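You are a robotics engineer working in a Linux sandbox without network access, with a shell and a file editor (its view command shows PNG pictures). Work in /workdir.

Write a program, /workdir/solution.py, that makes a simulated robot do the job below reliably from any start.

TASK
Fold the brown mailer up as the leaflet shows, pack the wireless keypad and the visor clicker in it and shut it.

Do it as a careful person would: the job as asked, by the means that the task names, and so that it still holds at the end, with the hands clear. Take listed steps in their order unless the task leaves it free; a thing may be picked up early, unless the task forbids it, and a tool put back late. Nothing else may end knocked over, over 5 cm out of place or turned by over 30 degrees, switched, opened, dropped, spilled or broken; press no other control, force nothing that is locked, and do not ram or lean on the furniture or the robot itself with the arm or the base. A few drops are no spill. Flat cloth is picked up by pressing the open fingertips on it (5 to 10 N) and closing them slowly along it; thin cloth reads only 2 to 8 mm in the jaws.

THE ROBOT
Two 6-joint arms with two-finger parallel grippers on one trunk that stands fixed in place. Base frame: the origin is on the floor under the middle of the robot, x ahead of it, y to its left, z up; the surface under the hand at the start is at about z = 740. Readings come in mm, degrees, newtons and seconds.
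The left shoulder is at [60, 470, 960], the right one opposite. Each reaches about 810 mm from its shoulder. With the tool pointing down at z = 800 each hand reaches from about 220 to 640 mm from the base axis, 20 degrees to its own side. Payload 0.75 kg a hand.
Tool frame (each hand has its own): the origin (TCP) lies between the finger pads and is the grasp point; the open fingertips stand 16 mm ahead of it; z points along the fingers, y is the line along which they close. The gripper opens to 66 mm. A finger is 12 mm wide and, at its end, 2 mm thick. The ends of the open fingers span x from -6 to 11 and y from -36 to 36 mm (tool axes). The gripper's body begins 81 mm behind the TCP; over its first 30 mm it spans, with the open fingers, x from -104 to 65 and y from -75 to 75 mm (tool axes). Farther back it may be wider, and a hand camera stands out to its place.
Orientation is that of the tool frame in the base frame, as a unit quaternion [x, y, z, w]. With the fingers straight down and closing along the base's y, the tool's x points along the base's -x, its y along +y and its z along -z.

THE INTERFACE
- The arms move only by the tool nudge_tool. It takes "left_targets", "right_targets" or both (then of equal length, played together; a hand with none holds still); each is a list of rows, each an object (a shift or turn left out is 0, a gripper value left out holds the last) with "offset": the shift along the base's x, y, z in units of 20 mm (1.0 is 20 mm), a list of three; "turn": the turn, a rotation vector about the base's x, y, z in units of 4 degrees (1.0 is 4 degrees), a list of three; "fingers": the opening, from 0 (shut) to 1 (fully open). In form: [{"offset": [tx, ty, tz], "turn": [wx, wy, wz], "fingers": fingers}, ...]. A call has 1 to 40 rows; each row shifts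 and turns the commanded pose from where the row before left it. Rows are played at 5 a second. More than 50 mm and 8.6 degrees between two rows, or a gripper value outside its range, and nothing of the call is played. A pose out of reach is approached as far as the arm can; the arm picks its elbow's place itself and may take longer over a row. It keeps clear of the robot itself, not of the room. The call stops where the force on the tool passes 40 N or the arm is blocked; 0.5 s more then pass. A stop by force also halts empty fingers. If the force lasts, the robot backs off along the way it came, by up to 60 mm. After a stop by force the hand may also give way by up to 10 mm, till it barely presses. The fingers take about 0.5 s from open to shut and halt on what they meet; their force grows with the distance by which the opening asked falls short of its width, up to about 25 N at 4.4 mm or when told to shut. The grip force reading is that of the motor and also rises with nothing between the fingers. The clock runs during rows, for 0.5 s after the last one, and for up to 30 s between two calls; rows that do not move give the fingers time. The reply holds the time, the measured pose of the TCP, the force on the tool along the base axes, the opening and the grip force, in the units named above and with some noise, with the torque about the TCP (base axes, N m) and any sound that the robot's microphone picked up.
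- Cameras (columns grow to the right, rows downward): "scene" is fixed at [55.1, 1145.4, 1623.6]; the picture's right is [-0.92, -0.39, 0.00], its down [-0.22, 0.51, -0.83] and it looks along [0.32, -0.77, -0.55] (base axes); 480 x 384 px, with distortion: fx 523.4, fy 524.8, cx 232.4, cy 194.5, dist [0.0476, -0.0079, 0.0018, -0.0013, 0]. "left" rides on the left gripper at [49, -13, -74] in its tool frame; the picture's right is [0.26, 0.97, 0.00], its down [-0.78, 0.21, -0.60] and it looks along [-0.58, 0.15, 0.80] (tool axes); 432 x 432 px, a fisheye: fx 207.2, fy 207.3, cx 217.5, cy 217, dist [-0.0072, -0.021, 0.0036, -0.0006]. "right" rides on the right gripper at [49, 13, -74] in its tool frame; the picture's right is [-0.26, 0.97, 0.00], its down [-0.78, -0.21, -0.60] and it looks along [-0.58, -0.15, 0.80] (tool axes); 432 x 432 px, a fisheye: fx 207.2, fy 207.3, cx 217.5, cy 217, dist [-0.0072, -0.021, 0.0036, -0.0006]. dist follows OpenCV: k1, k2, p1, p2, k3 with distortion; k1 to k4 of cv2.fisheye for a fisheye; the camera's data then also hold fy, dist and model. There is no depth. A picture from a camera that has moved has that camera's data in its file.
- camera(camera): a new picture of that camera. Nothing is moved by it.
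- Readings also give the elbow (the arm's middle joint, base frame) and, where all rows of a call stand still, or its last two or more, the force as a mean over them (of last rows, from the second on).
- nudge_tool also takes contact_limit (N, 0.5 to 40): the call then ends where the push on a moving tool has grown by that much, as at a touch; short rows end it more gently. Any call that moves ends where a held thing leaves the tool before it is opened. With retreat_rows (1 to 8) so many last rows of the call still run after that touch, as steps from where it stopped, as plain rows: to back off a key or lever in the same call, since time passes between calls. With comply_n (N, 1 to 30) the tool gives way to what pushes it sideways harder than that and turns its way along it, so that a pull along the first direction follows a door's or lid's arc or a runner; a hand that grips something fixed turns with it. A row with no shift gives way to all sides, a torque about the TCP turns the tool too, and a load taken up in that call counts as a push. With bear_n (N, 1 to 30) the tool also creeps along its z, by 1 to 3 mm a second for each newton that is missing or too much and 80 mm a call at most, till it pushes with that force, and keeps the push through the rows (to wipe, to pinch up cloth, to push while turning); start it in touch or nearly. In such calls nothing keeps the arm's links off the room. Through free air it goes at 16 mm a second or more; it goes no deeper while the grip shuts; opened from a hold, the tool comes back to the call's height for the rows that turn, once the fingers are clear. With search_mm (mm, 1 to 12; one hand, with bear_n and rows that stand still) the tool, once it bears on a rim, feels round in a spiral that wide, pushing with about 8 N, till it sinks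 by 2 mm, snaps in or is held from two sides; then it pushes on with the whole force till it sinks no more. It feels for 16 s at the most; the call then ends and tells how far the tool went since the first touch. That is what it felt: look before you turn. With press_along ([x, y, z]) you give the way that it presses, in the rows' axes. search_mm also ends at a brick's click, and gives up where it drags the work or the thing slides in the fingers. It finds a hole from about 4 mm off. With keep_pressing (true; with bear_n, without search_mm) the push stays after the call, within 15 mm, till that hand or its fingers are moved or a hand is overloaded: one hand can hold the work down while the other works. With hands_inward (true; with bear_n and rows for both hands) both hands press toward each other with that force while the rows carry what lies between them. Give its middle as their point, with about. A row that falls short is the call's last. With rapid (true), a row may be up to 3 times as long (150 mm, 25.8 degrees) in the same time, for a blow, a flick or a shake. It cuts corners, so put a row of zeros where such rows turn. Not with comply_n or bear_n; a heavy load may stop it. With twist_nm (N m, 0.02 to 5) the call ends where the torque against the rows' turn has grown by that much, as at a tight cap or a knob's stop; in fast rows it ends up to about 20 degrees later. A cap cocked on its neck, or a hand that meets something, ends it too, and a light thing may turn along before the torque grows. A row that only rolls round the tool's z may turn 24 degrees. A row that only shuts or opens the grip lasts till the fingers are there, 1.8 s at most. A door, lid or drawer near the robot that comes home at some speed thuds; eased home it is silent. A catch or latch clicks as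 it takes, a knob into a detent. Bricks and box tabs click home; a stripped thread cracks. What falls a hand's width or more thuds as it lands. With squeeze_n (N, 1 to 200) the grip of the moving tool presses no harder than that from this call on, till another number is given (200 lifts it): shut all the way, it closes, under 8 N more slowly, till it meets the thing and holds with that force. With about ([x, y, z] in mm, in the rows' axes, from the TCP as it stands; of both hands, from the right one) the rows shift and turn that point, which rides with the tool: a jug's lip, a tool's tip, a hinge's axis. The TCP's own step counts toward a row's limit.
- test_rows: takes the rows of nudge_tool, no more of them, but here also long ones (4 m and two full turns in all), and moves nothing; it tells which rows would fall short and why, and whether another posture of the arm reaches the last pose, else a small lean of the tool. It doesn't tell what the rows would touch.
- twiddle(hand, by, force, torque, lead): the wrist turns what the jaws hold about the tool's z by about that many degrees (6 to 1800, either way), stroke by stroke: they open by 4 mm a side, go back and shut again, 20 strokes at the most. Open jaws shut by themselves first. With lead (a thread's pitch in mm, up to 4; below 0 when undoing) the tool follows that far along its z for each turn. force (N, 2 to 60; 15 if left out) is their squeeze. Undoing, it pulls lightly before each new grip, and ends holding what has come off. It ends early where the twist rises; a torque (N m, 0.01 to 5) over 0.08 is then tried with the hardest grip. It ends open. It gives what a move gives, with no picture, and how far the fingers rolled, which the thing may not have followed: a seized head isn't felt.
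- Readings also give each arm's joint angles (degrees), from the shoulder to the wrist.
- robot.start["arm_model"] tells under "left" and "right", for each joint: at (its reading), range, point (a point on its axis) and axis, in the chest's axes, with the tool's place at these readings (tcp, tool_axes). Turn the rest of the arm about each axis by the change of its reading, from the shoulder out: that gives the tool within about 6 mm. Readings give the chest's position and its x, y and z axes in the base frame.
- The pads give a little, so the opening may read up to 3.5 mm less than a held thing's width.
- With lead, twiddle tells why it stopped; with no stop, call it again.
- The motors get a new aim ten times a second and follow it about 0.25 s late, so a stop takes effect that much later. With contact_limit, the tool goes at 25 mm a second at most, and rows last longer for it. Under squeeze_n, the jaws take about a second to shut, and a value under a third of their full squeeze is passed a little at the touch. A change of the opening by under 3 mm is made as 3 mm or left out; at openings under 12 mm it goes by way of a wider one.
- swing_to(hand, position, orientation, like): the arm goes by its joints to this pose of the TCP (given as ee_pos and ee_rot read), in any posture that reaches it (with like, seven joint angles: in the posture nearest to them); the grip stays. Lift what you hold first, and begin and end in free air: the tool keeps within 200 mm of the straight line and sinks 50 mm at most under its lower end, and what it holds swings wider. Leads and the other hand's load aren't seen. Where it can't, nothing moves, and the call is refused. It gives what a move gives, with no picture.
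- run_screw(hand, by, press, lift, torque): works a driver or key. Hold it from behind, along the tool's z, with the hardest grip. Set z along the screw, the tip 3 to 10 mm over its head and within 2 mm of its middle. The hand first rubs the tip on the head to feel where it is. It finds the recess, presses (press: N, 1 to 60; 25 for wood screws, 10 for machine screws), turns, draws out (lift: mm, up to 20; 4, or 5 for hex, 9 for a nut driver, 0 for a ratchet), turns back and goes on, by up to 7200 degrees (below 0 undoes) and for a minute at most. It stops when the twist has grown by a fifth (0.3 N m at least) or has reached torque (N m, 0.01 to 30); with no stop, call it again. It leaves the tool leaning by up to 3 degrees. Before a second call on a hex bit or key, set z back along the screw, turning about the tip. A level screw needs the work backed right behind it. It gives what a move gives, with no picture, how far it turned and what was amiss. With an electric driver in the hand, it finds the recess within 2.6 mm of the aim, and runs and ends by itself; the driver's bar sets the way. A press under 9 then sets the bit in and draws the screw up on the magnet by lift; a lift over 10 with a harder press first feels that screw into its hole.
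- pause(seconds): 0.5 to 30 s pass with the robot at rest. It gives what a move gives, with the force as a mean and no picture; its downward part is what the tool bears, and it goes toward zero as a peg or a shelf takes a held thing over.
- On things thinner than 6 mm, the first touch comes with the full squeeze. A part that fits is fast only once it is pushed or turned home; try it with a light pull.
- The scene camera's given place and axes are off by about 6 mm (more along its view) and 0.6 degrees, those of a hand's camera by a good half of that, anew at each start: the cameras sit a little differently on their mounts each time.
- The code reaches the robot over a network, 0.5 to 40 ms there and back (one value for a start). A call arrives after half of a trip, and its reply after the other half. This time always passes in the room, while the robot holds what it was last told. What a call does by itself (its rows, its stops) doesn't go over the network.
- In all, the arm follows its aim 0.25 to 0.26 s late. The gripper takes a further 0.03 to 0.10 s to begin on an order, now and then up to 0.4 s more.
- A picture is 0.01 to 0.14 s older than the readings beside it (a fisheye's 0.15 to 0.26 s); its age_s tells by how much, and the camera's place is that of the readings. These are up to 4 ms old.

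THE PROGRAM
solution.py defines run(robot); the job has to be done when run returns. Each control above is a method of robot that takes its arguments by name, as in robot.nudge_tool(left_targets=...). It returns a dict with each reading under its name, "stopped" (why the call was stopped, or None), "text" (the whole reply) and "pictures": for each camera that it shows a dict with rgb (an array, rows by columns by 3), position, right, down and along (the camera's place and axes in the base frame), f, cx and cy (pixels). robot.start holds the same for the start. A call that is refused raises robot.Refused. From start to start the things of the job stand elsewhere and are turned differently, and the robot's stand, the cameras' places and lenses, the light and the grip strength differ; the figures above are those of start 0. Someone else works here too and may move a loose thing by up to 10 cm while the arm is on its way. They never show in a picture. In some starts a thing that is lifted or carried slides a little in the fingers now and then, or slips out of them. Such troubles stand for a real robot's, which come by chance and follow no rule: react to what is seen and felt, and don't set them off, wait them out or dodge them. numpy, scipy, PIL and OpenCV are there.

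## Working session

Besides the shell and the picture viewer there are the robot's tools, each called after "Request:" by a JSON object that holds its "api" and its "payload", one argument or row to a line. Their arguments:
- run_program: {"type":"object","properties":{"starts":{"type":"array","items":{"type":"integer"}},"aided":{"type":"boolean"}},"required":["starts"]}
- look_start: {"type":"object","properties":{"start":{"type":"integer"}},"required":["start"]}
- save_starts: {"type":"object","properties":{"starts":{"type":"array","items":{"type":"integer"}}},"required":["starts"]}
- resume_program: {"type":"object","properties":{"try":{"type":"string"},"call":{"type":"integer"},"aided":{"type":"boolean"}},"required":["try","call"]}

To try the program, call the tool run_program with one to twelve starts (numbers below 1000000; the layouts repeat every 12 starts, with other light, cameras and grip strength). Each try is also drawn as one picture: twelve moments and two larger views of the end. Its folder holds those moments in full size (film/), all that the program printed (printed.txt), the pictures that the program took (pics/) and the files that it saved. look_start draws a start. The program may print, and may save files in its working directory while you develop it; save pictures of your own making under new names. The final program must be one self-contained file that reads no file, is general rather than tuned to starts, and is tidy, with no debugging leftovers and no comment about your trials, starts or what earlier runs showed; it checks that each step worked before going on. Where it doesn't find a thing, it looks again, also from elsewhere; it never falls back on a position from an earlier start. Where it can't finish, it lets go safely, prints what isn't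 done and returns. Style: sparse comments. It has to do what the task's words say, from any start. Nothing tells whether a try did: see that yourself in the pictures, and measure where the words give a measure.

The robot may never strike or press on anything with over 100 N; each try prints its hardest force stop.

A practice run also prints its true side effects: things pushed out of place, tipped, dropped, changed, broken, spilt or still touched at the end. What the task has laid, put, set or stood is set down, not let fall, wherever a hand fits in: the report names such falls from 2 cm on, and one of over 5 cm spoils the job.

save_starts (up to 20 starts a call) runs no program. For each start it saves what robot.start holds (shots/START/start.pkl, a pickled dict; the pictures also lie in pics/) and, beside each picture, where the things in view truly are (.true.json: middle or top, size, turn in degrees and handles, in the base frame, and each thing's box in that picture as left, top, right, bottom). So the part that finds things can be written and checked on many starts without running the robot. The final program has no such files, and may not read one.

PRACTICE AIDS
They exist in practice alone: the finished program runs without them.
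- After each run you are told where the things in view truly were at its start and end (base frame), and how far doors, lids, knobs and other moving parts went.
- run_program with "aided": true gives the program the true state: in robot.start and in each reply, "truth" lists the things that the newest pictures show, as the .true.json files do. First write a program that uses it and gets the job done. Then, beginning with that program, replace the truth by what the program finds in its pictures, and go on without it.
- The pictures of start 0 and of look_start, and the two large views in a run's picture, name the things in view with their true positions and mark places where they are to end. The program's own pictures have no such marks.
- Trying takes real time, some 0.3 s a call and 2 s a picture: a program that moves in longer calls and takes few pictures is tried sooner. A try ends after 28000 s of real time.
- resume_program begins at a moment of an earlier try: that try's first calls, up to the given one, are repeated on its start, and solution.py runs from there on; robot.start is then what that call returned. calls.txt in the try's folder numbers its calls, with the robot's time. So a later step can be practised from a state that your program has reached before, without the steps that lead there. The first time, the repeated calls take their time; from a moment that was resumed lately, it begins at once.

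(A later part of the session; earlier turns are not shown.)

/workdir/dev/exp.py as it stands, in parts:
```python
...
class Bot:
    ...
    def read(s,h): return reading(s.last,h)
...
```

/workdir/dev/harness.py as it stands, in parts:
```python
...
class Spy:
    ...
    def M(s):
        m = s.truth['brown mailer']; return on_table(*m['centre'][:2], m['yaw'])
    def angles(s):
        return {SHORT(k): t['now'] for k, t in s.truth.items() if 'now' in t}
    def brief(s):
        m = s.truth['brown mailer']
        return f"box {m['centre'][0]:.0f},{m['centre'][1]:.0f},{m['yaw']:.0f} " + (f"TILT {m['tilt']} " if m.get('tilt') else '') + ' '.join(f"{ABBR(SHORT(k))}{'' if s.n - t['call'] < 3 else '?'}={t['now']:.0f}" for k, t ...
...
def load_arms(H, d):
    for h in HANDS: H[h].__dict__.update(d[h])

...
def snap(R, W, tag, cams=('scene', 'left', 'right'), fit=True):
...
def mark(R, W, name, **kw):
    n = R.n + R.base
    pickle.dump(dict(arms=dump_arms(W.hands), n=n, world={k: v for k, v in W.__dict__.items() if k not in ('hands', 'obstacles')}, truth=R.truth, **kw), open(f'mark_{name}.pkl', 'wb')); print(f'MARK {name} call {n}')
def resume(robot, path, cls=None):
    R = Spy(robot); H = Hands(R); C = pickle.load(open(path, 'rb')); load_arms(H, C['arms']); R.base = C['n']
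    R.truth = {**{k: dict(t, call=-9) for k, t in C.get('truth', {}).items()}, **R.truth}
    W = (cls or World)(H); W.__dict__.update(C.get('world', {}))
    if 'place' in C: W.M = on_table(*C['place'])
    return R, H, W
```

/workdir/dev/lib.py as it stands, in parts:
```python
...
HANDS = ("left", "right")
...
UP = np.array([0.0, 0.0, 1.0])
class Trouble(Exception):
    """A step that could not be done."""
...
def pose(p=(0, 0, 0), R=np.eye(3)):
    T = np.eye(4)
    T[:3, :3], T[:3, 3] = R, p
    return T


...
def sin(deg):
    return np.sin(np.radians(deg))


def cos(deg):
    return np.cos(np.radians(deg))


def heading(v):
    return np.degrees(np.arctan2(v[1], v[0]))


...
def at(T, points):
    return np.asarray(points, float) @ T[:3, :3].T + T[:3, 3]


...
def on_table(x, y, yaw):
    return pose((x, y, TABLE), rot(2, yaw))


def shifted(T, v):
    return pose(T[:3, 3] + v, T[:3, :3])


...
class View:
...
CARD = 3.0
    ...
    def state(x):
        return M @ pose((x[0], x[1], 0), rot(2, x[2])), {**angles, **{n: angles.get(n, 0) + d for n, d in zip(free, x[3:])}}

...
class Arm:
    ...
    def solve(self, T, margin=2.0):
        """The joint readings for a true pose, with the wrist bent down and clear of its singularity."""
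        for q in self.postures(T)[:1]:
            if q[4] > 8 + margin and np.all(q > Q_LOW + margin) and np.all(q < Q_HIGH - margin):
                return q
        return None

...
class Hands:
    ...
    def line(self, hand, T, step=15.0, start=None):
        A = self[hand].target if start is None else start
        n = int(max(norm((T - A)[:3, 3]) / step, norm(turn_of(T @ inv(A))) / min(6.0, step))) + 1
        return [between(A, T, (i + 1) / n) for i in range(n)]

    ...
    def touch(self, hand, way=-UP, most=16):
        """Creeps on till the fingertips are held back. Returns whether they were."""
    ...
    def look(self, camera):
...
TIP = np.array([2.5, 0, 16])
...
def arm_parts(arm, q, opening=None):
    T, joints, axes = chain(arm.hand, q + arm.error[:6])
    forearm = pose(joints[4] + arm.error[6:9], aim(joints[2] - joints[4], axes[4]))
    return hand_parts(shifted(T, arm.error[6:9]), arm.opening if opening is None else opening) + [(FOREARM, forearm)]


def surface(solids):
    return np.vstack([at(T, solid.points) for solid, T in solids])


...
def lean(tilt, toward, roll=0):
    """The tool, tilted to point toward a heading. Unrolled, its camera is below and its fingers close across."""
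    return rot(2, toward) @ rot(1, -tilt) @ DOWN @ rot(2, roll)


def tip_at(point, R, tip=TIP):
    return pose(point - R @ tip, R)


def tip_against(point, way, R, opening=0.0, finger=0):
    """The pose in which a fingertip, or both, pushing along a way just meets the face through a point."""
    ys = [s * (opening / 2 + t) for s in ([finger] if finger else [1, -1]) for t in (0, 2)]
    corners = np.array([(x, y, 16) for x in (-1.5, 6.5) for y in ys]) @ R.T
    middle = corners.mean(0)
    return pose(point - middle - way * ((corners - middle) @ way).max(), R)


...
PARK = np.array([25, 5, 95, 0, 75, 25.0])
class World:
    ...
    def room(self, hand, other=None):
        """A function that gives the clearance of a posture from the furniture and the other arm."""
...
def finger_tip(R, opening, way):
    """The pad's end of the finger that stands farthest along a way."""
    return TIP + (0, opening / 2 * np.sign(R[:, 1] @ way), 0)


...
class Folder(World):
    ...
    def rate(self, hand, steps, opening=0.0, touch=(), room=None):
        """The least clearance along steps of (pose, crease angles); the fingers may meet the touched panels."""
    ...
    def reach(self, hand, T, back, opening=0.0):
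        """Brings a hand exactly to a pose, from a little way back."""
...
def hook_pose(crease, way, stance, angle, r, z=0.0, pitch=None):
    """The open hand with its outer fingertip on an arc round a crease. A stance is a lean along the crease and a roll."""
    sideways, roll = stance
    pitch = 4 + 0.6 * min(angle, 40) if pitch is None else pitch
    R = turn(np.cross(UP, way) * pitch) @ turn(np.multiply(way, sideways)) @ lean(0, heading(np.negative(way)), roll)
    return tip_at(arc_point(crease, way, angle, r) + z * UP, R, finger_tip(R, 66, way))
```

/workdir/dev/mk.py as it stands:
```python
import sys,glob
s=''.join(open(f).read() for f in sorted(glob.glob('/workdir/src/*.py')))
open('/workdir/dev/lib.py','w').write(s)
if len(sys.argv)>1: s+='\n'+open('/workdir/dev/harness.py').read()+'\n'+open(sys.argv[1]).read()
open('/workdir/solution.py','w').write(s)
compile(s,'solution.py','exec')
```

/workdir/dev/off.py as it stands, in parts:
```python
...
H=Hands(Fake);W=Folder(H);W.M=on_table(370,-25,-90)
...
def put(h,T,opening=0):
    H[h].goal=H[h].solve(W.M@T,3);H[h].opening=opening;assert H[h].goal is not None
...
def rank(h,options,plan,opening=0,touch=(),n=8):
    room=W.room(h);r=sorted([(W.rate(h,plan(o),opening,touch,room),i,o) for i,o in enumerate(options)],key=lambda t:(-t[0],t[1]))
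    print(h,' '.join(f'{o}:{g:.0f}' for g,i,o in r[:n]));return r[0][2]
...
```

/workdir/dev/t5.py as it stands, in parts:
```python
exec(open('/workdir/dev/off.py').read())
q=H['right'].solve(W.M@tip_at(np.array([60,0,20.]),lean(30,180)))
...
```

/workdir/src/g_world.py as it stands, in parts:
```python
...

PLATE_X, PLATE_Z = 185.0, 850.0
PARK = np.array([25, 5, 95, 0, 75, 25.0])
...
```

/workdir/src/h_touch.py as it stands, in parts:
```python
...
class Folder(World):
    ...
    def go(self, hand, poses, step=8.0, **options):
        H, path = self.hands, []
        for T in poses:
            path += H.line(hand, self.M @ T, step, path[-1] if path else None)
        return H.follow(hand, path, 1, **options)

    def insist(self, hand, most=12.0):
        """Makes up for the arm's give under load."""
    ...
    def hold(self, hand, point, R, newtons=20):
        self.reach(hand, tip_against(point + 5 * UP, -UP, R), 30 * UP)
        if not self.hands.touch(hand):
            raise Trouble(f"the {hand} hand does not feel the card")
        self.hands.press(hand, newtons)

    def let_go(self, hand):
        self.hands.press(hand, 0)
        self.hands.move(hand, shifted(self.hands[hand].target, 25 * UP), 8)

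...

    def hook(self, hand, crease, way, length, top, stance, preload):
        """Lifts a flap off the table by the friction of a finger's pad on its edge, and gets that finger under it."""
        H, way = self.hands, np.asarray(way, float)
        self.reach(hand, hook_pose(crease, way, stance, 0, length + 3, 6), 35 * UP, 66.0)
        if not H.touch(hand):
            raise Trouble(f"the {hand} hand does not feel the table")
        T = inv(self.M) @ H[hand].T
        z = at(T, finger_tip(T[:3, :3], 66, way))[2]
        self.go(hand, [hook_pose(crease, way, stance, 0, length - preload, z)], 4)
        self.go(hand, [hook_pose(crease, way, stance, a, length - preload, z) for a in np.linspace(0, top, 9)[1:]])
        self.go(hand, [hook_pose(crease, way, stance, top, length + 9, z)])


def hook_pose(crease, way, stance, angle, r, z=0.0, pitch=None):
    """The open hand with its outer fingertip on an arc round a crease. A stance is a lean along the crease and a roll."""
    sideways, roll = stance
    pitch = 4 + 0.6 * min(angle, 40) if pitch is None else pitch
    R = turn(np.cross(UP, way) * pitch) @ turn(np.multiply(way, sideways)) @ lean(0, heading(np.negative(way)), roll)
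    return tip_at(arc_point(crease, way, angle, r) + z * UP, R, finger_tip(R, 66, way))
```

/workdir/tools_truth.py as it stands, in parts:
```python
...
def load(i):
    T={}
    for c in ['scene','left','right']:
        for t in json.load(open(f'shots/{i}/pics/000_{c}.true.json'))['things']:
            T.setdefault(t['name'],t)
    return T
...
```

View /workdir/v/s.png

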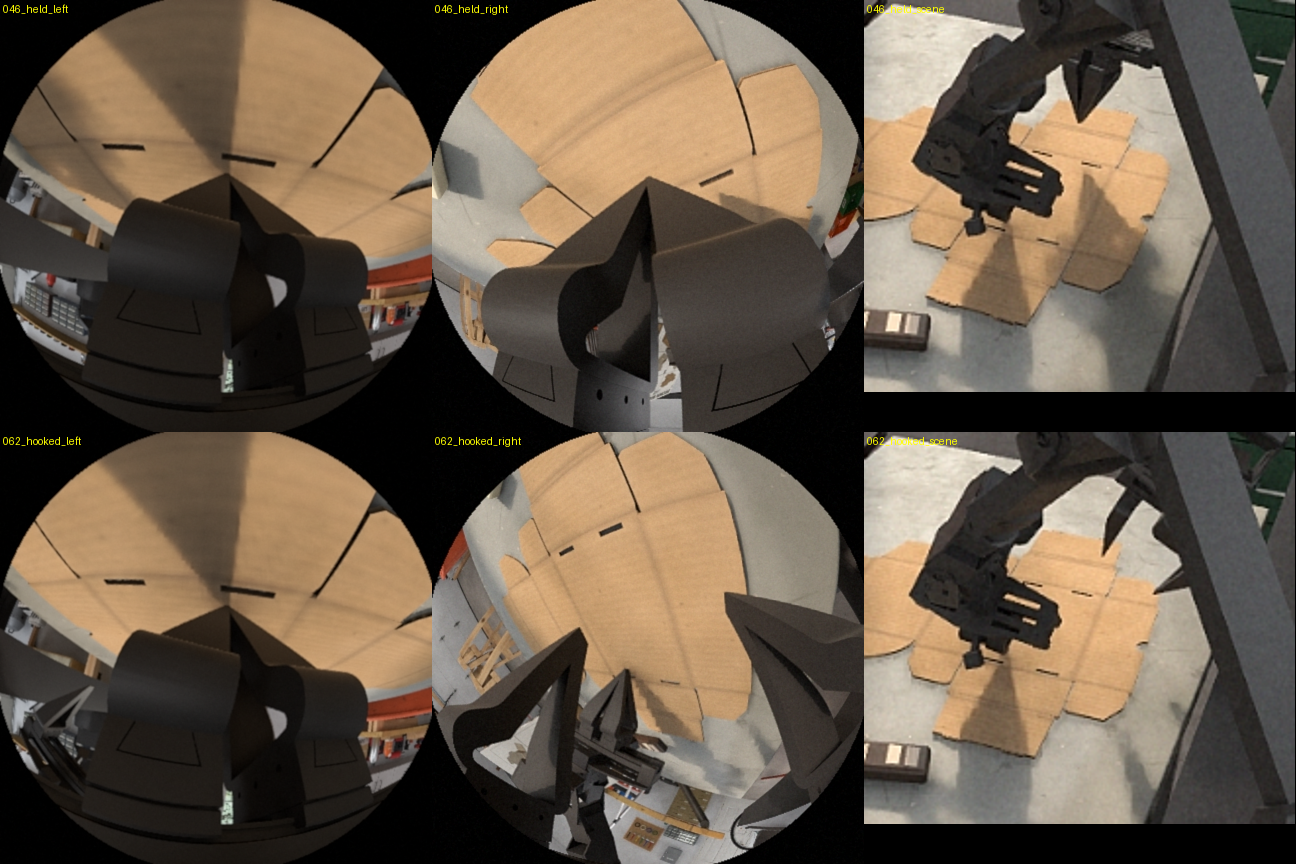

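```bash
cd /workdir && cat > dev/t6.py <<'EOF'
exec(open('/workdir/dev/off.py').read())
C=pickle.load(open('/workdir/runs/019_start55/d_062_hooked.pkl','rb'));load_arms(H,C['arms']);W.M=C['M']@on_table(-1.8,.4,.1)@pose((0,0,-740))
c,w,st=(45,-56.5,0),(0,-1,0),(0,-90)
path=[];a=hook_pose(c,w,st,45,70)
for b in [hook_pose(c,w,st,a,r,pitch=20) for a,r in ((25,70),(8,68),(12,55))]: path+=H.line('right',b,8,a);a=b
for T in path[:9]:
    q=H['right'].solve(W.M@T)
    a=H['right'];e=a.error.copy();a.error*=0;P=surface(arm_parts(a,q,66));a.error=e;Q=surface(arm_parts(a,q,66))
    k=P[:,0].argmin();print(P[k],Q[Q[:,0].argmin()],W.room('right')(arm_parts(a,q,66)))
print(H['right'].error)
for h in HANDS: H[h].goal=PARK.copy();H[h].error*=0
W.M=on_table(378,-25,-90)
def plan(o):
    x,x2,*st=o
    return [(hook_pose((xx,-56.5,0),(0,-1,0),st,a,r,pitch=p),{'front':b}) for xx,a,r,b,p in ((x,0,64,0,4),(x,45,60,20,20),(x2,8,70,20,8),(x2,60,45,60,15),(x2,100,45,100,15),(x2,145,45,145,15))]
for o in product((35,42),(0,-20),(0,180)):
    T=tip_against(np.array([-15,25,3.]),-UP,lean(*o));H['right'].goal=PARK
    print(o,round(W.rate('left',[(T,{'front':a}) for a in (0,145)],0,('floor',))),end=' ');put('left',T)
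    rank('right',list(product((10,),(60,),(0,-15,-25),(90,-90))),plan,66,('front',),4)
EOF
timeout 100 python3 dev/t6.py
```

```text
[  72.4 -289.1 1217.1] [  78.9 -289.3 1219.6] 7.743632400206138
[  75.4 -285.4 1216.9] [  82.2 -285.7 1219.4] 5.620808574477337
[  78.7 -281.6 1216.6] [  85.7 -282.1 1219. ] 3.4393704934274183
[  82.3 -277.8 1216. ] [  89.5 -278.4 1218.5] 1.194905789097902
[  82.8 -274.6 1213.1] [  90.1 -275.2 1215.6] -0.5700903453213186
[  83.3 -271.4 1210.1] [  90.7 -271.9 1212.6] -1.8651567086000682
[  83.8 -268.2 1207. ] [  91.2 -268.7 1209.4] -5.299058666089877
[  87.1 -267.7 1206.1] [  94.6 -268.3 1208.6] -1.3547966009923016
[  90.4 -267.2 1205.1] [  97.9 -267.9 1207.6] 5.395305685578336
[-1.5 -0.4 -0.2  3.6  2.4  1.3  1.3 -0.  -0.7 -1.1 -2.  12.7  0.1 -0.   0. ]
(35, 0, 0) 7 right (10, 60, -25, -90):6 (10, 60, -15, -90):3 (10, 60, 0, -90):-3 (10, 60, 0, 90):-inf
(35, 0, 180) 11 right (10, 60, 0, -90):6 (10, 60, -15, -90):6 (10, 60, -25, -90):6 (10, 60, 0, 90):-inf
(35, -20, 0) 19 right (10, 60, -25, -90):3 (10, 60, -15, -90):-3 (10, 60, 0, -90):-4 (10, 60, 0, 90):-inf
(35, -20, 180) 22 right (10, 60, 0, -90):6 (10, 60, -15, -90):6 (10, 60, -25, -90):6 (10, 60, 0, 90):-inf
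(42, 0, 0) 7 right (10, 60, -25, -90):6 (10, 60, -15, -90):3 (10, 60, 0, -90):-3 (10, 60, 0, 90):-inf
(42, 0, 180) 8 right (10, 60, 0, -90):6 (10, 60, -15, -90):6 (10, 60, -25, -90):6 (10, 60, 0, 90):-inf
(42, -20, 0) 13 right (10, 60, -25, -90):6 (10, 60, -15, -90):2 (10, 60, 0, -90):-0 (10, 60, 0, 90):-inf
(42, -20, 180) 8 right (10, 60, 0, -90):6 (10, 60, -15, -90):6 (10, 60, -25, -90):6 (10, 60, 0, 90):-inf
```

```bash
cd /workdir && sed -i 's/PLATE_X, PLATE_Z = 185.0, 850.0/PLATE_X, PLATE_Z = 188.0, 850.0/' src/g_world.py && sed -i 's/pitch = 4 + 0.6 \* min(angle, 40) if/pitch = 4 + 0.5 * min(angle, 32) if/' src/h_touch.py && cat > dev/e5.py <<'EOF'
def run(robot):
    R,H,W=resume(robot,'/workdir/runs/019_start55/mark_held.pkl',Folder)
    W.let_go('left');W.hold('left',np.array([-15,25,3.]),lean(35,-20,180));print(state(W,'left'))
    snap(R,W,'held');mark(R,W,'held')
    c,w,st=(10,-56.5,0),(0,-1,0),(0,-90)
    W.hook('right',c,w,61,45,st,11);snap(R,W,'hooked')
    c=(60,-56.5,0)
    W.go('right',[hook_pose(c,w,st,a,r,pitch=8) for a,r in ((35,70),(8,68),(12,55))]+[hook_pose(c,w,st,a,45,pitch=15) for a in range(20,141,10)])
    print(state(W,'right',(2.5,-33,16)));W.insist('right');print(state(W,'right',(2.5,-33,16)));R.pause(seconds=8);snap(R,W,'over')
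    W.go('right',[hook_pose(c,w,st,a,45,pitch=15) for a in range(130,59,-10)]+[hook_pose(c,w,st,75,85,pitch=15)]);snap(R,W,'front')
    mark(R,W,'front')
EOF
python3 dev/mk.py dev/e5.py
```

```text
(no output)
```

Request:
{"api": "resume_program", "payload": {
  "try": "019_start55",
  "call": 89,
  "aided": true
}}

```text
start 55: the program ran to its end; ended at 211 s after 42 calls; force stops 1, the hardest at 40 N; side effects: wj mailer is still touched; picture: runs/020_start55/film.png
truly, at the start (base frame, mm): brown mailer middle [315.0, 5.0, 741.0], turned -84.0 degrees; wireless keypad middle [530.0, -281.0, 749.0], turned -144.0 degrees; brown mailer inside top [319.0, 5.0, 743.0], turned -84.0 degrees; visor clicker middle [429.0, 254.0, 748.0], turned 108.0 degrees; brown mailer right back ear middle [411.0, -96.0, 741.0], turned to 0.0 degrees (shut 90.0, open 0.0); brown mailer right wall top middle [330.0, -148.0, 741.0], turned to 0.0 degrees (shut 90.0, open 0.0); brown mailer right inner wall middle [333.0, -181.0, 741.0], turned to 0.0 degrees (shut 90.0, open 0.0); brown mailer right outer wall middle [327.0, -114.0, 741.0], turned to -0.0 degrees (shut 90.0, open 0.0); brown mailer right lid wing middle [497.0, -77.0, 741.0], turned to 0.0 degrees (shut 90.0, open 0.0); brown mailer right front ear middle [240.0, -113.0, 741.0], turned to -0.0 degrees (shut 90.0, open 0.0); brown mailer back wall middle [401.0, 13.0, 741.0], turned to -0.0 degrees (shut 90.0, open 0.0); brown mailer lid middle [486.0, 22.0, 741.0], turned to -0.0 degrees (shut 90.0, open 0.0); brown mailer front wall middle [228.0, -4.0, 741.0], turned to 0.0 degrees (shut 90.0, open 0.0); brown mailer left outer wall middle [303.0, 123.0, 741.0], turned to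 -0.0 degrees (shut 90.0, open 0.0); brown mailer left front ear middle [219.0, 105.0, 741.0], turned to -0.0 degrees (shut 90.0, open 0.0); brown mailer left wall top middle [300.0, 157.0, 741.0], turned to 0.0 degrees (shut 90.0, open 0.0)
truly, at the end (base frame, mm): brown mailer middle [382.0, -27.0, 741.0], turned -87.0 degrees; wireless keypad middle [530.0, -281.0, 749.0], turned -144.0 degrees; brown mailer inside top [386.0, -26.0, 743.0], turned -87.0 degrees; visor clicker middle [429.0, 254.0, 748.0], turned 108.0 degrees; brown mailer back wall middle [469.0, -22.0, 742.0], turned to 0.0 degrees (shut 90.0, open 0.0); brown mailer left outer wall middle [376.0, 92.0, 742.0], turned to 0.2 degrees (shut 90.0, open 0.0); brown mailer left back ear middle [462.0, 88.0, 742.0], turned to 0.2 degrees (shut 90.0, open 0.0); brown mailer front wall middle [296.0, -31.0, 746.0], turned to 8.2 degrees (shut 90.0, open 0.0); brown mailer right front ear middle [303.0, -141.0, 746.0], turned to 0.0 degrees (shut 90.0, open 0.0); brown mailer left wall top middle [374.0, 126.0, 742.0], turned to 0.5 degrees (shut 90.0, open 0.0); brown mailer right outer wall middle [389.0, -145.0, 741.0], turned to -0.0 degrees (shut 90.0, open 0.0); brown mailer left front ear middle [291.0, 79.0, 746.0], turned to 0.0 degrees (shut 90.0, open 0.0); brown mailer lid middle [555.0, -17.0, 742.0], turned to -0.0 degrees (shut 90.0, open 0.0); brown mailer right back ear middle [474.0, -132.0, 742.0], turned to 0.4 degrees (shut 90.0, open 0.0); brown mailer right wall top middle [391.0, -179.0, 742.0], turned to 0.4 degrees (shut 90.0, open 0.0); brown mailer left inner wall middle [372.0, 159.0, 742.0], turned to -0.1 degrees (shut 90.0, open 0.0)
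truly, parts that move: brown mailer right back ear turns from 90 (shut) to 0 (open) degrees: 0 at the start, 0 to 0.4 on the way, 0.4 at the end; brown mailer right wall top turns from 90 (shut) to 0 (open) degrees: 0 at the start, 0 to 0.6 on the way, 0.4 at the end; brown mailer right inner wall turns from 90 (shut) to 0 (open) degrees: 0 at the start, 0 to 0 on the way, -0 at the end; brown mailer right outer wall turns from 90 (shut) to 0 (open) degrees: -0 at the start, -0.1 to 0.4 on the way, -0 at the end; brown mailer right lid wing turns from 90 (shut) to 0 (open) degrees: 0 at the start, 0 to 0 on the way, 0 at the end; brown mailer right front ear turns from 90 (shut) to 0 (open) degrees: -0 at the start, -0 to -0 on the way, 0 at the end; brown mailer back wall turns from 90 (shut) to 0 (open) degrees: -0 at the start, -0 to -0 on the way, 0 at the end; brown mailer lid turns from 90 (shut) to 0 (open) degrees: -0 at the start, -0.1 to -0 on the way, -0 at the end
l tip [-13.4  26.6   5.9] aim [-13.5  26.3   6.5] F [-0.9  0.5 25.7] w 0.0
[18] held: box 376,-27,-89  | fit [-1.8  1.3] 0.4 0.57
MARK held call 107
[33] hooked: box 377,-27,-89 front=8 | fit [-1.7  0.1] 0.2 0.80
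  [34] ODD stopped in row 18 (left hand): the force on the tool passed its limit at 40 N (the readings are from after the stop); the commanded pose is now the measured one
r tip [ 61.6 -49.6  23.5] aim [ 61.6 -49.6  23.5] F [ 3.3 -2.3  0.4] w 66.1
r tip [ 61.6 -49.6  23.5] aim [ 61.6 -49.6  23.5] F [ 3.3 -2.3  0.4] w 66.1
[38] over: box 380,-26,-88 front=8 | fit [-1.4  0.4] 0.3 0.73
[42] front: box 382,-27,-87 front=8 | fit [-1.9  1.1] 0.4 0.74
MARK front call 131
```

```bash
cd /workdir && cat > dev/e6.py <<'EOF'
def run(robot):
    R,H,W=resume(robot,'/workdir/runs/020_start55/mark_held.pkl',Folder)
    c,w,st=np.array([10,-56.5,0]),np.array([0,-1.,0]),(0,-90);h='right';L=61
    W.reach(h,hook_pose(c,w,st,0,L+3,6),35*UP,66.)
    def log(tag,look=True):
        T=inv(W.M)@H[h].T;p=at(T,finger_tip(T[:3,:3],66,w))-c
        if look: H.look(h)
        print(f'{tag}: a {heading((p@w,p[2])):.1f} r {np.hypot(p@w,p[2]):.1f} z {p[2]:.1f} F {inv(W.M)[:3,:3]@H[h].force} L {at(inv(W.M)@H["left"].T,TIP)} {inv(W.M)[:3,:3]@H["left"].force}',R.truth['front wall']['now'] if 'front wall' in R.truth else list(R.truth));return p
    log('reach');H.touch(h);z=log('touch')[2];mark(R,W,'touch',z=z)
    for r in (61,58,55,52,49,47):
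        W.go(h,[hook_pose(c,w,st,0,r,z)],4);log(r,False)
    for a in range(4,50,4):
        W.go(h,[hook_pose(c,w,st,a,47,z)],4);log(a)
EOF
python3 dev/mk.py dev/e6.py
```

```text
(no output)
```

Request:
{"api": "resume_program", "payload": {
  "try": "020_start55",
  "call": 107,
  "aided": true
}}

```text
start 55: the program ran to its end; ended at 205 s after 42 calls; force stops 0; side effects: wj mailer is still touched; picture: runs/021_start55/film.png
truly, at the start (base frame, mm): brown mailer middle [315.0, 5.0, 741.0], turned -84.0 degrees; wireless keypad middle [530.0, -281.0, 749.0], turned -144.0 degrees; brown mailer inside top [319.0, 5.0, 743.0], turned -84.0 degrees; visor clicker middle [429.0, 254.0, 748.0], turned 108.0 degrees; brown mailer right back ear middle [411.0, -96.0, 741.0], turned to 0.0 degrees (shut 90.0, open 0.0); brown mailer right wall top middle [330.0, -148.0, 741.0], turned to 0.0 degrees (shut 90.0, open 0.0); brown mailer right inner wall middle [333.0, -181.0, 741.0], turned to 0.0 degrees (shut 90.0, open 0.0); brown mailer right outer wall middle [327.0, -114.0, 741.0], turned to -0.0 degrees (shut 90.0, open 0.0); brown mailer right lid wing middle [497.0, -77.0, 741.0], turned to 0.0 degrees (shut 90.0, open 0.0); brown mailer right front ear middle [240.0, -113.0, 741.0], turned to -0.0 degrees (shut 90.0, open 0.0); brown mailer back wall middle [401.0, 13.0, 741.0], turned to -0.0 degrees (shut 90.0, open 0.0); brown mailer lid middle [486.0, 22.0, 741.0], turned to -0.0 degrees (shut 90.0, open 0.0); brown mailer front wall middle [228.0, -4.0, 741.0], turned to 0.0 degrees (shut 90.0, open 0.0); brown mailer left outer wall middle [303.0, 123.0, 741.0], turned to -0.0 degrees (shut 90.0, open 0.0);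 brown mailer left front ear middle [219.0, 105.0, 741.0], turned to -0.0 degrees (shut 90.0, open 0.0); brown mailer left wall top middle [300.0, 157.0, 741.0], turned to 0.0 degrees (shut 90.0, open 0.0)
truly, at the end (base frame, mm): brown mailer middle [376.0, -27.0, 741.0], turned -89.0 degrees; brown mailer inside top [380.0, -27.0, 743.0], turned -89.0 degrees; visor clicker middle [429.0, 254.0, 748.0], turned 108.0 degrees; brown mailer front wall middle [289.0, -29.0, 741.0], turned to 0.0 degrees (shut 90.0, open 0.0); brown mailer back wall middle [463.0, -26.0, 741.0], turned to 0.0 degrees (shut 90.0, open 0.0); brown mailer left outer wall middle [374.0, 92.0, 742.0], turned to 0.0 degrees (shut 90.0, open 0.0); brown mailer left back ear middle [460.0, 84.0, 742.0], turned to 0.1 degrees (shut 90.0, open 0.0); brown mailer right front ear middle [293.0, -139.0, 742.0], turned to 0.0 degrees (shut 90.0, open 0.0); brown mailer left wall top middle [373.0, 125.0, 742.0], turned to 0.7 degrees (shut 90.0, open 0.0); brown mailer left front ear middle [288.0, 81.0, 742.0], turned to 0.1 degrees (shut 90.0, open 0.0); brown mailer right outer wall middle [378.0, -146.0, 741.0], turned to 0.0 degrees (shut 90.0, open 0.0); brown mailer lid middle [549.0, -24.0, 742.0], turned to -0.0 degrees (shut 90.0, open 0.0); brown mailer right back ear middle [464.0, -136.0, 742.0], turned to 0.1 degrees (shut 90.0, open 0.0); brown mailer left lid wing middle [547.0, 75.0, 742.0], turned to 0.0 degrees (shut 90.0, open 0.0); brown mailer left inner wall middle [373.0, 159.0, 742.0], turned to -0.0 degrees (shut 90.0, open 0.0); brown mailer right wall top middle [379.0, -180.0, 742.0], turned to 0.6 degrees (shut 90.0, open 0.0)
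truly, parts that move: brown mailer right back ear turns from 90 (shut) to 0 (open) degrees: 0 at the start, 0 to 0.1 on the way, 0.1 at the end; brown mailer right wall top turns from 90 (shut) to 0 (open) degrees: 0 at the start, 0 to 0.6 on the way, 0.6 at the end; brown mailer right inner wall turns from 90 (shut) to 0 (open) degrees: 0 at the start, 0 to 0 on the way, -0 at the end; brown mailer right outer wall turns from 90 (shut) to 0 (open) degrees: -0 at the start, -0 to -0 on the way, 0 at the end; brown mailer right lid wing turns from 90 (shut) to 0 (open) degrees: 0 at the start, 0 to 0 on the way, 0 at the end; brown mailer right front ear turns from 90 (shut) to 0 (open) degrees: -0 at the start, -0 to -0 on the way, 0 at the end; brown mailer back wall turns from 90 (shut) to 0 (open) degrees: -0 at the start, -0 to -0 on the way, 0 at the end; brown mailer lid turns from 90 (shut) to 0 (open) degrees: -0 at the start, -0 to -0 on the way, -0 at the end
reach: a 5.5 r 64.2 z 6.2 F [-1.7  0.8 -1.2] L [-13.8  26.8   5.7] [-1.8 -0.1 28.5] 0.1
touch: a 0.9 r 63.8 z 1.0 F [ 8.6 -4.3  7.8] L [-13.8  26.8   5.7] [-2.1 -0.4 27.2] 0.1
MARK touch call 119
61: a 3.7 r 60.5 z 3.9 F [-5.1  1.  -3. ] L [-13.8  26.8   5.7] [-2.5 -0.6 27.7] 0.1
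58: a 3.7 r 58.8 z 3.7 F [ 7.6 -4.9  7.6] L [-13.8  26.9   5.7] [-3.3 -0.6 27.7] -0.0
55: a 3.6 r 58.8 z 3.7 F [10.6 -8.9  8.6] L [-13.8  27.    5.7] [-2.4 -0.9 27.1] -0.0
52: a 3.8 r 58.2 z 3.9 F [ 8.9 -7.2  4. ] L [-13.8  27.    5.7] [-2.4 -1.6 27.9] -0.0
49: a 3.8 r 54.8 z 3.6 F [ 8.3 -7.9  7.3] L [-13.8  27.    5.7] [-2.9 -0.7 28.3] -0.0
47: a 3.8 r 54.7 z 3.6 F [11.  -9.6  9.6] L [-13.8  27.1   5.7] [-3.  -0.7 27.6] -0.0
4: a 5.1 r 47.3 z 4.2 F [-8.1  3.6 -2.9] L [-13.7  27.    5.7] [-3.8 -2.  28. ] -0.0
8: a 9.7 r 46.5 z 7.9 F [-8.3  4.2 -3.3] L [-13.7  27.    5.7] [-3.1 -0.4 28.3] -0.0
12: a 13.4 r 46.0 z 10.7 F [-8.2  4.1 -3.1] L [-13.7  27.    5.7] [-2.8 -1.4 27.9] -0.0
16: a 17.0 r 46.4 z 13.6 F [-8.6  3.8 -3.2] L [-13.7  27.    5.7] [-3.4 -1.7 27.7] -0.0
20: a 21.2 r 46.5 z 16.8 F [-7.5  2.6 -2.7] L [-13.7  27.    5.7] [-3.6 -1.2 27.3] -0.0
24: a 25.9 r 46.9 z 20.5 F [-8.2  4.  -4.1] L [-13.7  27.    5.7] [-3.3 -1.5 27.9] -0.0
28: a 29.6 r 46.7 z 23.1 F [-8.3  3.9 -3.4] L [-13.7  27.    5.7] [-3.1 -1.4 27.4] 0.0
32: a 33.0 r 46.3 z 25.2 F [-7.   2.9 -4.1] L [-13.7  27.    5.7] [-3.8 -1.2 28. ] 0.0
36: a 39.0 r 47.5 z 29.9 F [-4.9  1.4 -5. ] L [-13.7  27.    5.7] [-3.2 -1.1 28.2] 0.0
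40: a 40.6 r 47.1 z 30.6 F [ 0.1 -0.  -3.9] L [-13.7  27.    5.7] [-3.7 -1.2 28.1] 0.0
44: a 43.9 r 47.3 z 32.8 F [ 1.3 -1.1 -4. ] L [-13.7  27.    5.7] [-3.5 -1.8 28.2] 0.0
48: a 47.7 r 47.4 z 35.0 F [ 1.5 -1.1 -4.9] L [-13.7  27.    5.7] [-3.4 -2.4 28. ] 0.0
```

```bash
cd /workdir && python3 - <<'EOF'
s=open('src/h_touch.py').read()
a=s.index('    def hook(');b=s.index('def hook_pose')
s=s[:a]+'''    def fingertip(self, hand, way):
        T = inv(self.M) @ self.hands[hand].T
        return at(T, finger_tip(T[:3, :3], self.hands[hand].opening, way))

    def hook(self, hand, crease, way, length, top, stance):
        """Lifts a flap off the table by the friction of a finger's pad on its edge, and lets it go again."""
        H, way = self.hands, np.asarray(way, float)
        self.reach(hand, hook_pose(crease, way, stance, 0, length + 2, 6), 35 * UP, 66.0)
        if not H.touch(hand):
            raise Trouble(f"the {hand} hand does not feel the table")
        z = self.fingertip(hand, way)[2]
        print('touch', self.fingertip(hand, way))  # DEV
        self.go(hand, [hook_pose(crease, way, stance, 0, length - 13, z - 5.5)], 4)
        print('in', self.fingertip(hand, way))  # DEV
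        self.go(hand, [hook_pose(crease, way, stance, a, length - 13, z) for a in np.linspace(0, top, 9)[1:]])
        p = self.fingertip(hand, way) - crease; print('up', p, np.hypot(p @ way, p[2]))  # DEV
        self.go(hand, [hook_pose(crease, way, stance, top, length + 9, z)])


def shove_pose(crease, way, stance, angle, length, pitch=14.0, depth=14.0):
    """The open hand with its outer finger behind a flap's edge."""
    slant = min(angle + pitch, 90) - angle
    r, lag = length - 3 - depth * sin(angle + slant), depth * cos(angle + slant) + CARD / 2
    return hook_pose(crease, way, stance, angle - heading((r, lag)), np.hypot(r, lag), CARD / 2, pitch)


'''+s[b:]
open('src/h_touch.py','w').write(s)
EOF
cat > dev/e5.py <<'EOF'
def run(robot):
    R,H,W=resume(robot,'/workdir/runs/020_start55/mark_held.pkl',Folder)
    c,w,st=(10,-56.5,0),(0,-1,0),(0,-90)
    for k in range(3):
        W.hook('right',c,w,61,45,st);snap(R,W,'hooked');a0=W.angles['front']
        if a0>15: break
    c=(60,-56.5,0)
    W.reach('right',shifted(shove_pose(c,w,st,a0,61,8),(0,-8,0)),30*UP,66.)
    W.go('right',[shove_pose(c,w,st,a,61,min(14,a/2.5)) for a in np.linspace(a0,140,16)])
    print(state(W,'right',(2.5,-33,16)));W.insist('right');print(state(W,'right',(2.5,-33,16)));R.pause(seconds=8);snap(R,W,'over')
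    W.go('right',[shove_pose(c,w,st,a,61) for a in range(130,59,-10)]+[hook_pose(c,w,st,75,85,pitch=15)]);snap(R,W,'front')
    mark(R,W,'front')
EOF
python3 dev/mk.py dev/e5.py
```

```text
(no output)
```

Request:
{"api": "resume_program", "payload": {
  "try": "020_start55",
  "call": 107,
  "aided": true
}}

```text
start 55: the program ran to its end; ended at 237 s after 50 calls; force stops 0; side effects: wj mailer is still touched; picture: runs/022_start55/film.png
truly, at the start (base frame, mm): brown mailer middle [315.0, 5.0, 741.0], turned -84.0 degrees; wireless keypad middle [530.0, -281.0, 749.0], turned -144.0 degrees; brown mailer inside top [319.0, 5.0, 743.0], turned -84.0 degrees; visor clicker middle [429.0, 254.0, 748.0], turned 108.0 degrees; brown mailer right back ear middle [411.0, -96.0, 741.0], turned to 0.0 degrees (shut 90.0, open 0.0); brown mailer right wall top middle [330.0, -148.0, 741.0], turned to 0.0 degrees (shut 90.0, open 0.0); brown mailer right inner wall middle [333.0, -181.0, 741.0], turned to 0.0 degrees (shut 90.0, open 0.0); brown mailer right outer wall middle [327.0, -114.0, 741.0], turned to -0.0 degrees (shut 90.0, open 0.0); brown mailer right lid wing middle [497.0, -77.0, 741.0], turned to 0.0 degrees (shut 90.0, open 0.0); brown mailer right front ear middle [240.0, -113.0, 741.0], turned to -0.0 degrees (shut 90.0, open 0.0); brown mailer back wall middle [401.0, 13.0, 741.0], turned to -0.0 degrees (shut 90.0, open 0.0); brown mailer lid middle [486.0, 22.0, 741.0], turned to -0.0 degrees (shut 90.0, open 0.0); brown mailer front wall middle [228.0, -4.0, 741.0], turned to 0.0 degrees (shut 90.0, open 0.0); brown mailer left outer wall middle [303.0, 123.0, 741.0], turned to -0.0 degrees (shut 90.0, open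 0.0); brown mailer left front ear middle [219.0, 105.0, 741.0], turned to -0.0 degrees (shut 90.0, open 0.0); brown mailer left wall top middle [300.0, 157.0, 741.0], turned to 0.0 degrees (shut 90.0, open 0.0)
truly, at the end (base frame, mm): brown mailer middle [378.0, -28.0, 741.0], turned -89.0 degrees; wireless keypad middle [530.0, -281.0, 749.0], turned -144.0 degrees; brown mailer inside top [382.0, -28.0, 743.0], turned -89.0 degrees; visor clicker middle [429.0, 254.0, 748.0], turned 108.0 degrees; brown mailer back wall middle [465.0, -26.0, 742.0], turned to 0.0 degrees (shut 90.0, open 0.0); brown mailer right front ear middle [319.0, -139.0, 770.0], turned to -1.1 degrees (shut 90.0, open 0.0); brown mailer front wall middle [316.0, -29.0, 771.0], turned to 80.6 degrees (shut 90.0, open 0.0); brown mailer left outer wall middle [375.0, 91.0, 741.0], turned to 0.0 degrees (shut 90.0, open 0.0); brown mailer left back ear middle [461.0, 84.0, 742.0], turned to 0.1 degrees (shut 90.0, open 0.0); brown mailer left front ear middle [314.0, 81.0, 770.0], turned to -1.1 degrees (shut 90.0, open 0.0); brown mailer right outer wall middle [381.0, -147.0, 742.0], turned to 0.0 degrees (shut 90.0, open 0.0); brown mailer left wall top middle [374.0, 125.0, 742.0], turned to 0.7 degrees (shut 90.0, open 0.0); brown mailer lid middle [550.0, -24.0, 742.0], turned to -0.0 degrees (shut 90.0, open 0.0); brown mailer right back ear middle [466.0, -136.0, 742.0], turned to 0.0 degrees (shut 90.0, open 0.0); brown mailer right wall top middle [381.0, -180.0, 742.0], turned to 0.5 degrees (shut 90.0, open 0.0); brown mailer left lid wing middle [549.0, 76.0, 742.0], turned to 0.1 degrees (shut 90.0, open 0.0)
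truly, parts that move: brown mailer right back ear turns from 90 (shut) to 0 (open) degrees: 0 at the start, 0 to 0.1 on the way, 0 at the end; brown mailer right wall top turns from 90 (shut) to 0 (open) degrees: 0 at the start, 0 to 0.6 on the way, 0.5 at the end; brown mailer right inner wall turns from 90 (shut) to 0 (open) degrees: 0 at the start, 0 to 0 on the way, 0 at the end; brown mailer right outer wall turns from 90 (shut) to 0 (open) degrees: -0 at the start, -0 to 0.1 on the way, 0 at the end; brown mailer right lid wing turns from 90 (shut) to 0 (open) degrees: 0 at the start, 0 to 0 on the way, 0 at the end; brown mailer right front ear turns from 90 (shut) to 0 (open) degrees: -0 at the start, -6.8 to -0 on the way, -1.1 at the end; brown mailer back wall turns from 90 (shut) to 0 (open) degrees: -0 at the start, -0 to 0.1 on the way, 0 at the end; brown mailer lid turns from 90 (shut) to 0 (open) degrees: -0 at the start, -0 to -0 on the way, -0 at the end
touch [  10.5 -119.2    1.2]
in [   9.1 -116.4    0.8]
up [ -0.9 -52.1  29.8] 59.99055333578935
[18] hooked: box 377,-27,-89 front=8 | fit [-1.2  0.8] 0.4 0.81
touch [  11.  -119.4    0.9]
in [   8.5 -114.8    0.8]
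up [ -1.8 -43.2  31.6] 53.53857303100748
[33] hooked: box 378,-27,-89 front=15 | fit [-1.6  0.1] 0.3 0.80
r tip [58.8 37.2 46.6] aim [60.  40.3 46.9] F [ 4.2 -8.2  7.1] w 66.1
r tip [58.3 40.8 49.5] aim [65.1 46.5 46.5] F [-7.7 -0.7 -1.7] w 66.1
[46] over: box 378,-28,-89 front=137 Lfe=-5 Rfe=-5 | fit [-1.8  1.3] 0.6 0.74
[50] front: box 378,-28,-89 front=81 | fit [-1.4  0.8] 0.8 0.58
MARK front call 157
```

```bash
cd /workdir && cat > dev/e6.py <<'EOF'
def run(robot):
    R,H,W=resume(robot,'/workdir/runs/022_start55/mark_front.pkl',Folder);h='right'
    RR=lean(30,180)
    P=lambda a,r=42: tip_at(np.array([85+r*cos(a),-60+r*sin(a),22]),RR)
    W.reach(h,P(35),70*UP)
    def log(tag):
        H.look(h);H.look('scene');print(tag,R.brief())
    last=35
    for top in (-25,-55,-80):
        W.go(h,[P(a) for a in np.linspace(last,top,8)]);log(top);W.go(h,[P(a) for a in np.linspace(top,35,8)]);log('back')
    W.go(h,[P(35,75),P(-30,75),P(-85,70),P(-85,42)])
    for top in (-20,10,40,70):
        W.go(h,[P(a) for a in np.linspace(-85,top,8)]);log(top);W.go(h,[P(a) for a in np.linspace(top,-85,8)]);log('back')
EOF
python3 dev/mk.py dev/e6.py
```

```text
(no output)
```

Request:
{"api": "resume_program", "payload": {
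  "try": "022_start55",
  "call": 157,
  "aided": true
}}

```text
start 55: the program ran to its end; ended at 303 s after 50 calls; force stops 1, the hardest at 40 N; side effects: wj mailer is still touched; picture: runs/023_start55/film.png
truly, at the start (base frame, mm): brown mailer middle [315.0, 5.0, 741.0], turned -84.0 degrees; wireless keypad middle [530.0, -281.0, 749.0], turned -144.0 degrees; brown mailer inside top [319.0, 5.0, 743.0], turned -84.0 degrees; visor clicker middle [429.0, 254.0, 748.0], turned 108.0 degrees; brown mailer right back ear middle [411.0, -96.0, 741.0], turned to 0.0 degrees (shut 90.0, open 0.0); brown mailer right wall top middle [330.0, -148.0, 741.0], turned to 0.0 degrees (shut 90.0, open 0.0); brown mailer right inner wall middle [333.0, -181.0, 741.0], turned to 0.0 degrees (shut 90.0, open 0.0); brown mailer right outer wall middle [327.0, -114.0, 741.0], turned to -0.0 degrees (shut 90.0, open 0.0); brown mailer right lid wing middle [497.0, -77.0, 741.0], turned to 0.0 degrees (shut 90.0, open 0.0); brown mailer right front ear middle [240.0, -113.0, 741.0], turned to -0.0 degrees (shut 90.0, open 0.0); brown mailer back wall middle [401.0, 13.0, 741.0], turned to -0.0 degrees (shut 90.0, open 0.0); brown mailer lid middle [486.0, 22.0, 741.0], turned to -0.0 degrees (shut 90.0, open 0.0); brown mailer front wall middle [228.0, -4.0, 741.0], turned to 0.0 degrees (shut 90.0, open 0.0); brown mailer left outer wall middle [303.0, 123.0, 741.0], turned to -0.0 degrees (shut 90.0, open 0.0); brown mailer left front ear middle [219.0, 105.0, 741.0], turned to -0.0 degrees (shut 90.0, open 0.0); brown mailer left wall top middle [300.0, 157.0, 741.0], turned to 0.0 degrees (shut 90.0, open 0.0)
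truly, at the end (base frame, mm): brown mailer middle [421.0, 5.0, 741.0], turned -70.0 degrees; brown mailer inside top [424.0, 7.0, 743.0], turned -70.0 degrees; visor clicker middle [429.0, 254.0, 748.0], turned 108.0 degrees; brown mailer front wall middle [348.0, -21.0, 764.0], turned to 47.5 degrees (shut 90.0, open 0.0); brown mailer back wall middle [503.0, 35.0, 742.0], turned to 0.0 degrees (shut 90.0, open 0.0); brown mailer right front ear middle [386.0, -124.0, 763.0], turned to -0.9 degrees (shut 90.0, open 0.0); brown mailer left outer wall middle [380.0, 117.0, 742.0], turned to 0.0 degrees (shut 90.0, open 0.0); brown mailer right outer wall middle [461.0, -106.0, 742.0], turned to 0.0 degrees (shut 90.0, open 0.0); brown mailer left front ear middle [311.0, 83.0, 763.0], turned to -1.0 degrees (shut 90.0, open 0.0); brown mailer left back ear middle [464.0, 138.0, 742.0], turned to 0.2 degrees (shut 90.0, open 0.0); brown mailer right back ear middle [538.0, -69.0, 742.0], turned to 0.5 degrees (shut 90.0, open 0.0); brown mailer left wall top middle [369.0, 149.0, 742.0], turned to 0.4 degrees (shut 90.0, open 0.0); brown mailer right wall top middle [472.0, -138.0, 742.0], turned to 0.3 degrees (shut 90.0, open 0.0); brown mailer lid middle [583.0, 64.0, 742.0], turned to -0.0 degrees (shut 90.0, open 0.0); brown mailer left inner wall middle [357.0, 181.0, 742.0], turned to -0.0 degrees (shut 90.0, open 0.0); brown mailer right inner wall middle [484.0, -170.0, 742.0], turned to -0.0 degrees (shut 90.0, open 0.0)
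truly, parts that move: brown mailer right back ear turns from 90 (shut) to 0 (open) degrees: 0 at the start, 0 to 0.5 on the way, 0.5 at the end; brown mailer right wall top turns from 90 (shut) to 0 (open) degrees: 0 at the start, 0 to 0.6 on the way, 0.3 at the end; brown mailer right inner wall turns from 90 (shut) to 0 (open) degrees: 0 at the start, 0 to 0 on the way, -0 at the end; brown mailer right outer wall turns from 90 (shut) to 0 (open) degrees: -0 at the start, -0 to 0.7 on the way, 0 at the end; brown mailer right lid wing turns from 90 (shut) to 0 (open) degrees: 0 at the start, 0 to 0 on the way, 0 at the end; brown mailer right front ear turns from 90 (shut) to 0 (open) degrees: -0 at the start, -12.6 to -0 on the way, -0.9 at the end; brown mailer back wall turns from 90 (shut) to 0 (open) degrees: -0 at the start, -0 to 0.1 on the way, 0 at the end; brown mailer lid turns from 90 (shut) to 0 (open) degrees: -0 at the start, -0.2 to -0 on the way, -0 at the end
-25 box 378,-28,-89 front=67 Rfe=-13
back box 378,-28,-89 front=66
-55 box 376,-27,-90 front=38 Rfe=-4
back box 376,-27,-90 front=62
-80 box 376,-27,-90 front=19 Rfe=-2
back box 376,-27,-90 front=44
  [26] ODD right hand out of reach, approached as far as the arm can: row 23 (row 23: the arm would meet the robot's body; short by 4.0 mm and 0.0 degrees)
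  [27] ODD stopped in row 5 (left hand): the force on the tool passed its limit at 40 N (the readings are from after the stop); the commanded pose is now the measured one
-20 box 380,-23,-90 front=44
back box 392,-29,-82 front=45
10 box 402,-24,-76 front=45
back box 402,-24,-76 front=45
40 box 410,-11,-71 front=46
back box 410,-11,-71 front=46
70 box 420,5,-70 front=47
back box 421,5,-70 front=48
```

```bash
cd /workdir
cat > dev/t6.py <<'EOF'
exec(open('/workdir/dev/off.py').read())
W.M=on_table(378,-25,-90)
for x,y in ((60,-40),(30,-40),(0,-40),(60,-48),(30,-48)):
    print(x,y,end=' ')
    rank('left',list(product((35,42,50,57),(0,20,40,60),(0,180,150,-150,120,-120,30,-30))),lambda o:[(tip_against(np.array([x,y,3.]),-UP,lean(*o)),{'back':a}) for a in (100,120,135)],0,('floor','front'),5)
EOF
timeout 200 python3 dev/t6.py
```

```text
60 -40 left (50, 60, -150):-7 (50, 40, 180):-9 (57, 40, 30):-11 (57, 20, 120):-12 (50, 60, -120):-13
30 -40 left (50, 60, -150):-7 (50, 40, 180):-10 (57, 40, 30):-11 (50, 20, 120):-12 (50, 60, -120):-13
0 -40 left (50, 60, -150):-7 (50, 40, 180):-8 (57, 40, 30):-11 (57, 40, -30):-12 (50, 20, 150):-12
60 -48 left (57, 40, 30):-7 (50, 60, -120):-8 (50, 60, 30):-8 (50, 40, 180):-8 (57, 40, -120):-9
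30 -48 left (57, 40, 30):-7 (50, 40, 180):-8 (50, 60, -120):-9 (57, 40, -120):-9 (42, 40, 180):-11
```

```bash
cd /workdir && cat > dev/t6.py <<'EOF'
exec(open('/workdir/dev/off.py').read())
W.M=on_table(378,-25,-90)
for front,top,x,y in ((0,120,40,-40),(0,112,40,-40),(0,135,-50,-40),(0,135,-70,-40),(0,135,-70,-10),(82,135,-70,-10),(82,120,-70,-10),(82,110,-40,-10),(82,100,0,-5)):
    print(front,top,x,y,end=' ')
    rank('left',list(product((20,35,42,50,57),(-20,0,20,40,60),(0,180,150,-150,120,-120,30,-30))),lambda o:[(tip_against(np.array([x,y,3.]),-UP,lean(*o)),{'back':a,'front':front}) for a in (90,top-10,top)],0,('floor',)+(('front',) if front==0 else ()),4)
EOF
timeout 300 python3 dev/t6.py
```

```text
0 120 40 -40 left (42, 60, -120):11 (42, 60, 30):9 (42, 60, -150):9 (42, 40, 180):7
0 112 40 -40 left (35, 60, -120):19 (42, 60, -120):18 (35, 60, 30):18 (42, 60, 30):17
0 135 -50 -40 left (50, 40, -30):7 (42, 60, -30):2 (57, 40, -30):1 (57, 20, -30):1
0 135 -70 -40 left (42, 60, -30):8 (50, 40, -30):8 (57, 20, -30):1 (57, 40, -30):1
0 135 -70 -10 left (57, 40, -30):1 (57, 0, 0):-2 (57, 60, -30):-3 (57, 20, -30):-3
82 135 -70 -10 left (57, 0, 0):-2 (57, 20, -30):-3 (57, 20, 0):-5 (57, 20, 30):-6
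82 120 -70 -10 left (57, 0, 0):-1 (50, 20, 0):-1 (50, 20, -30):-2 (57, 20, -30):-3
82 110 -40 -10 left (35, 60, 150):-5 (35, 60, -120):-5 (35, 60, 180):-6 (35, 60, -150):-6
82 100 0 -5 left (20, 60, 150):5 (20, 60, 180):2 (20, 60, 120):0 (35, 60, -120):-2
```

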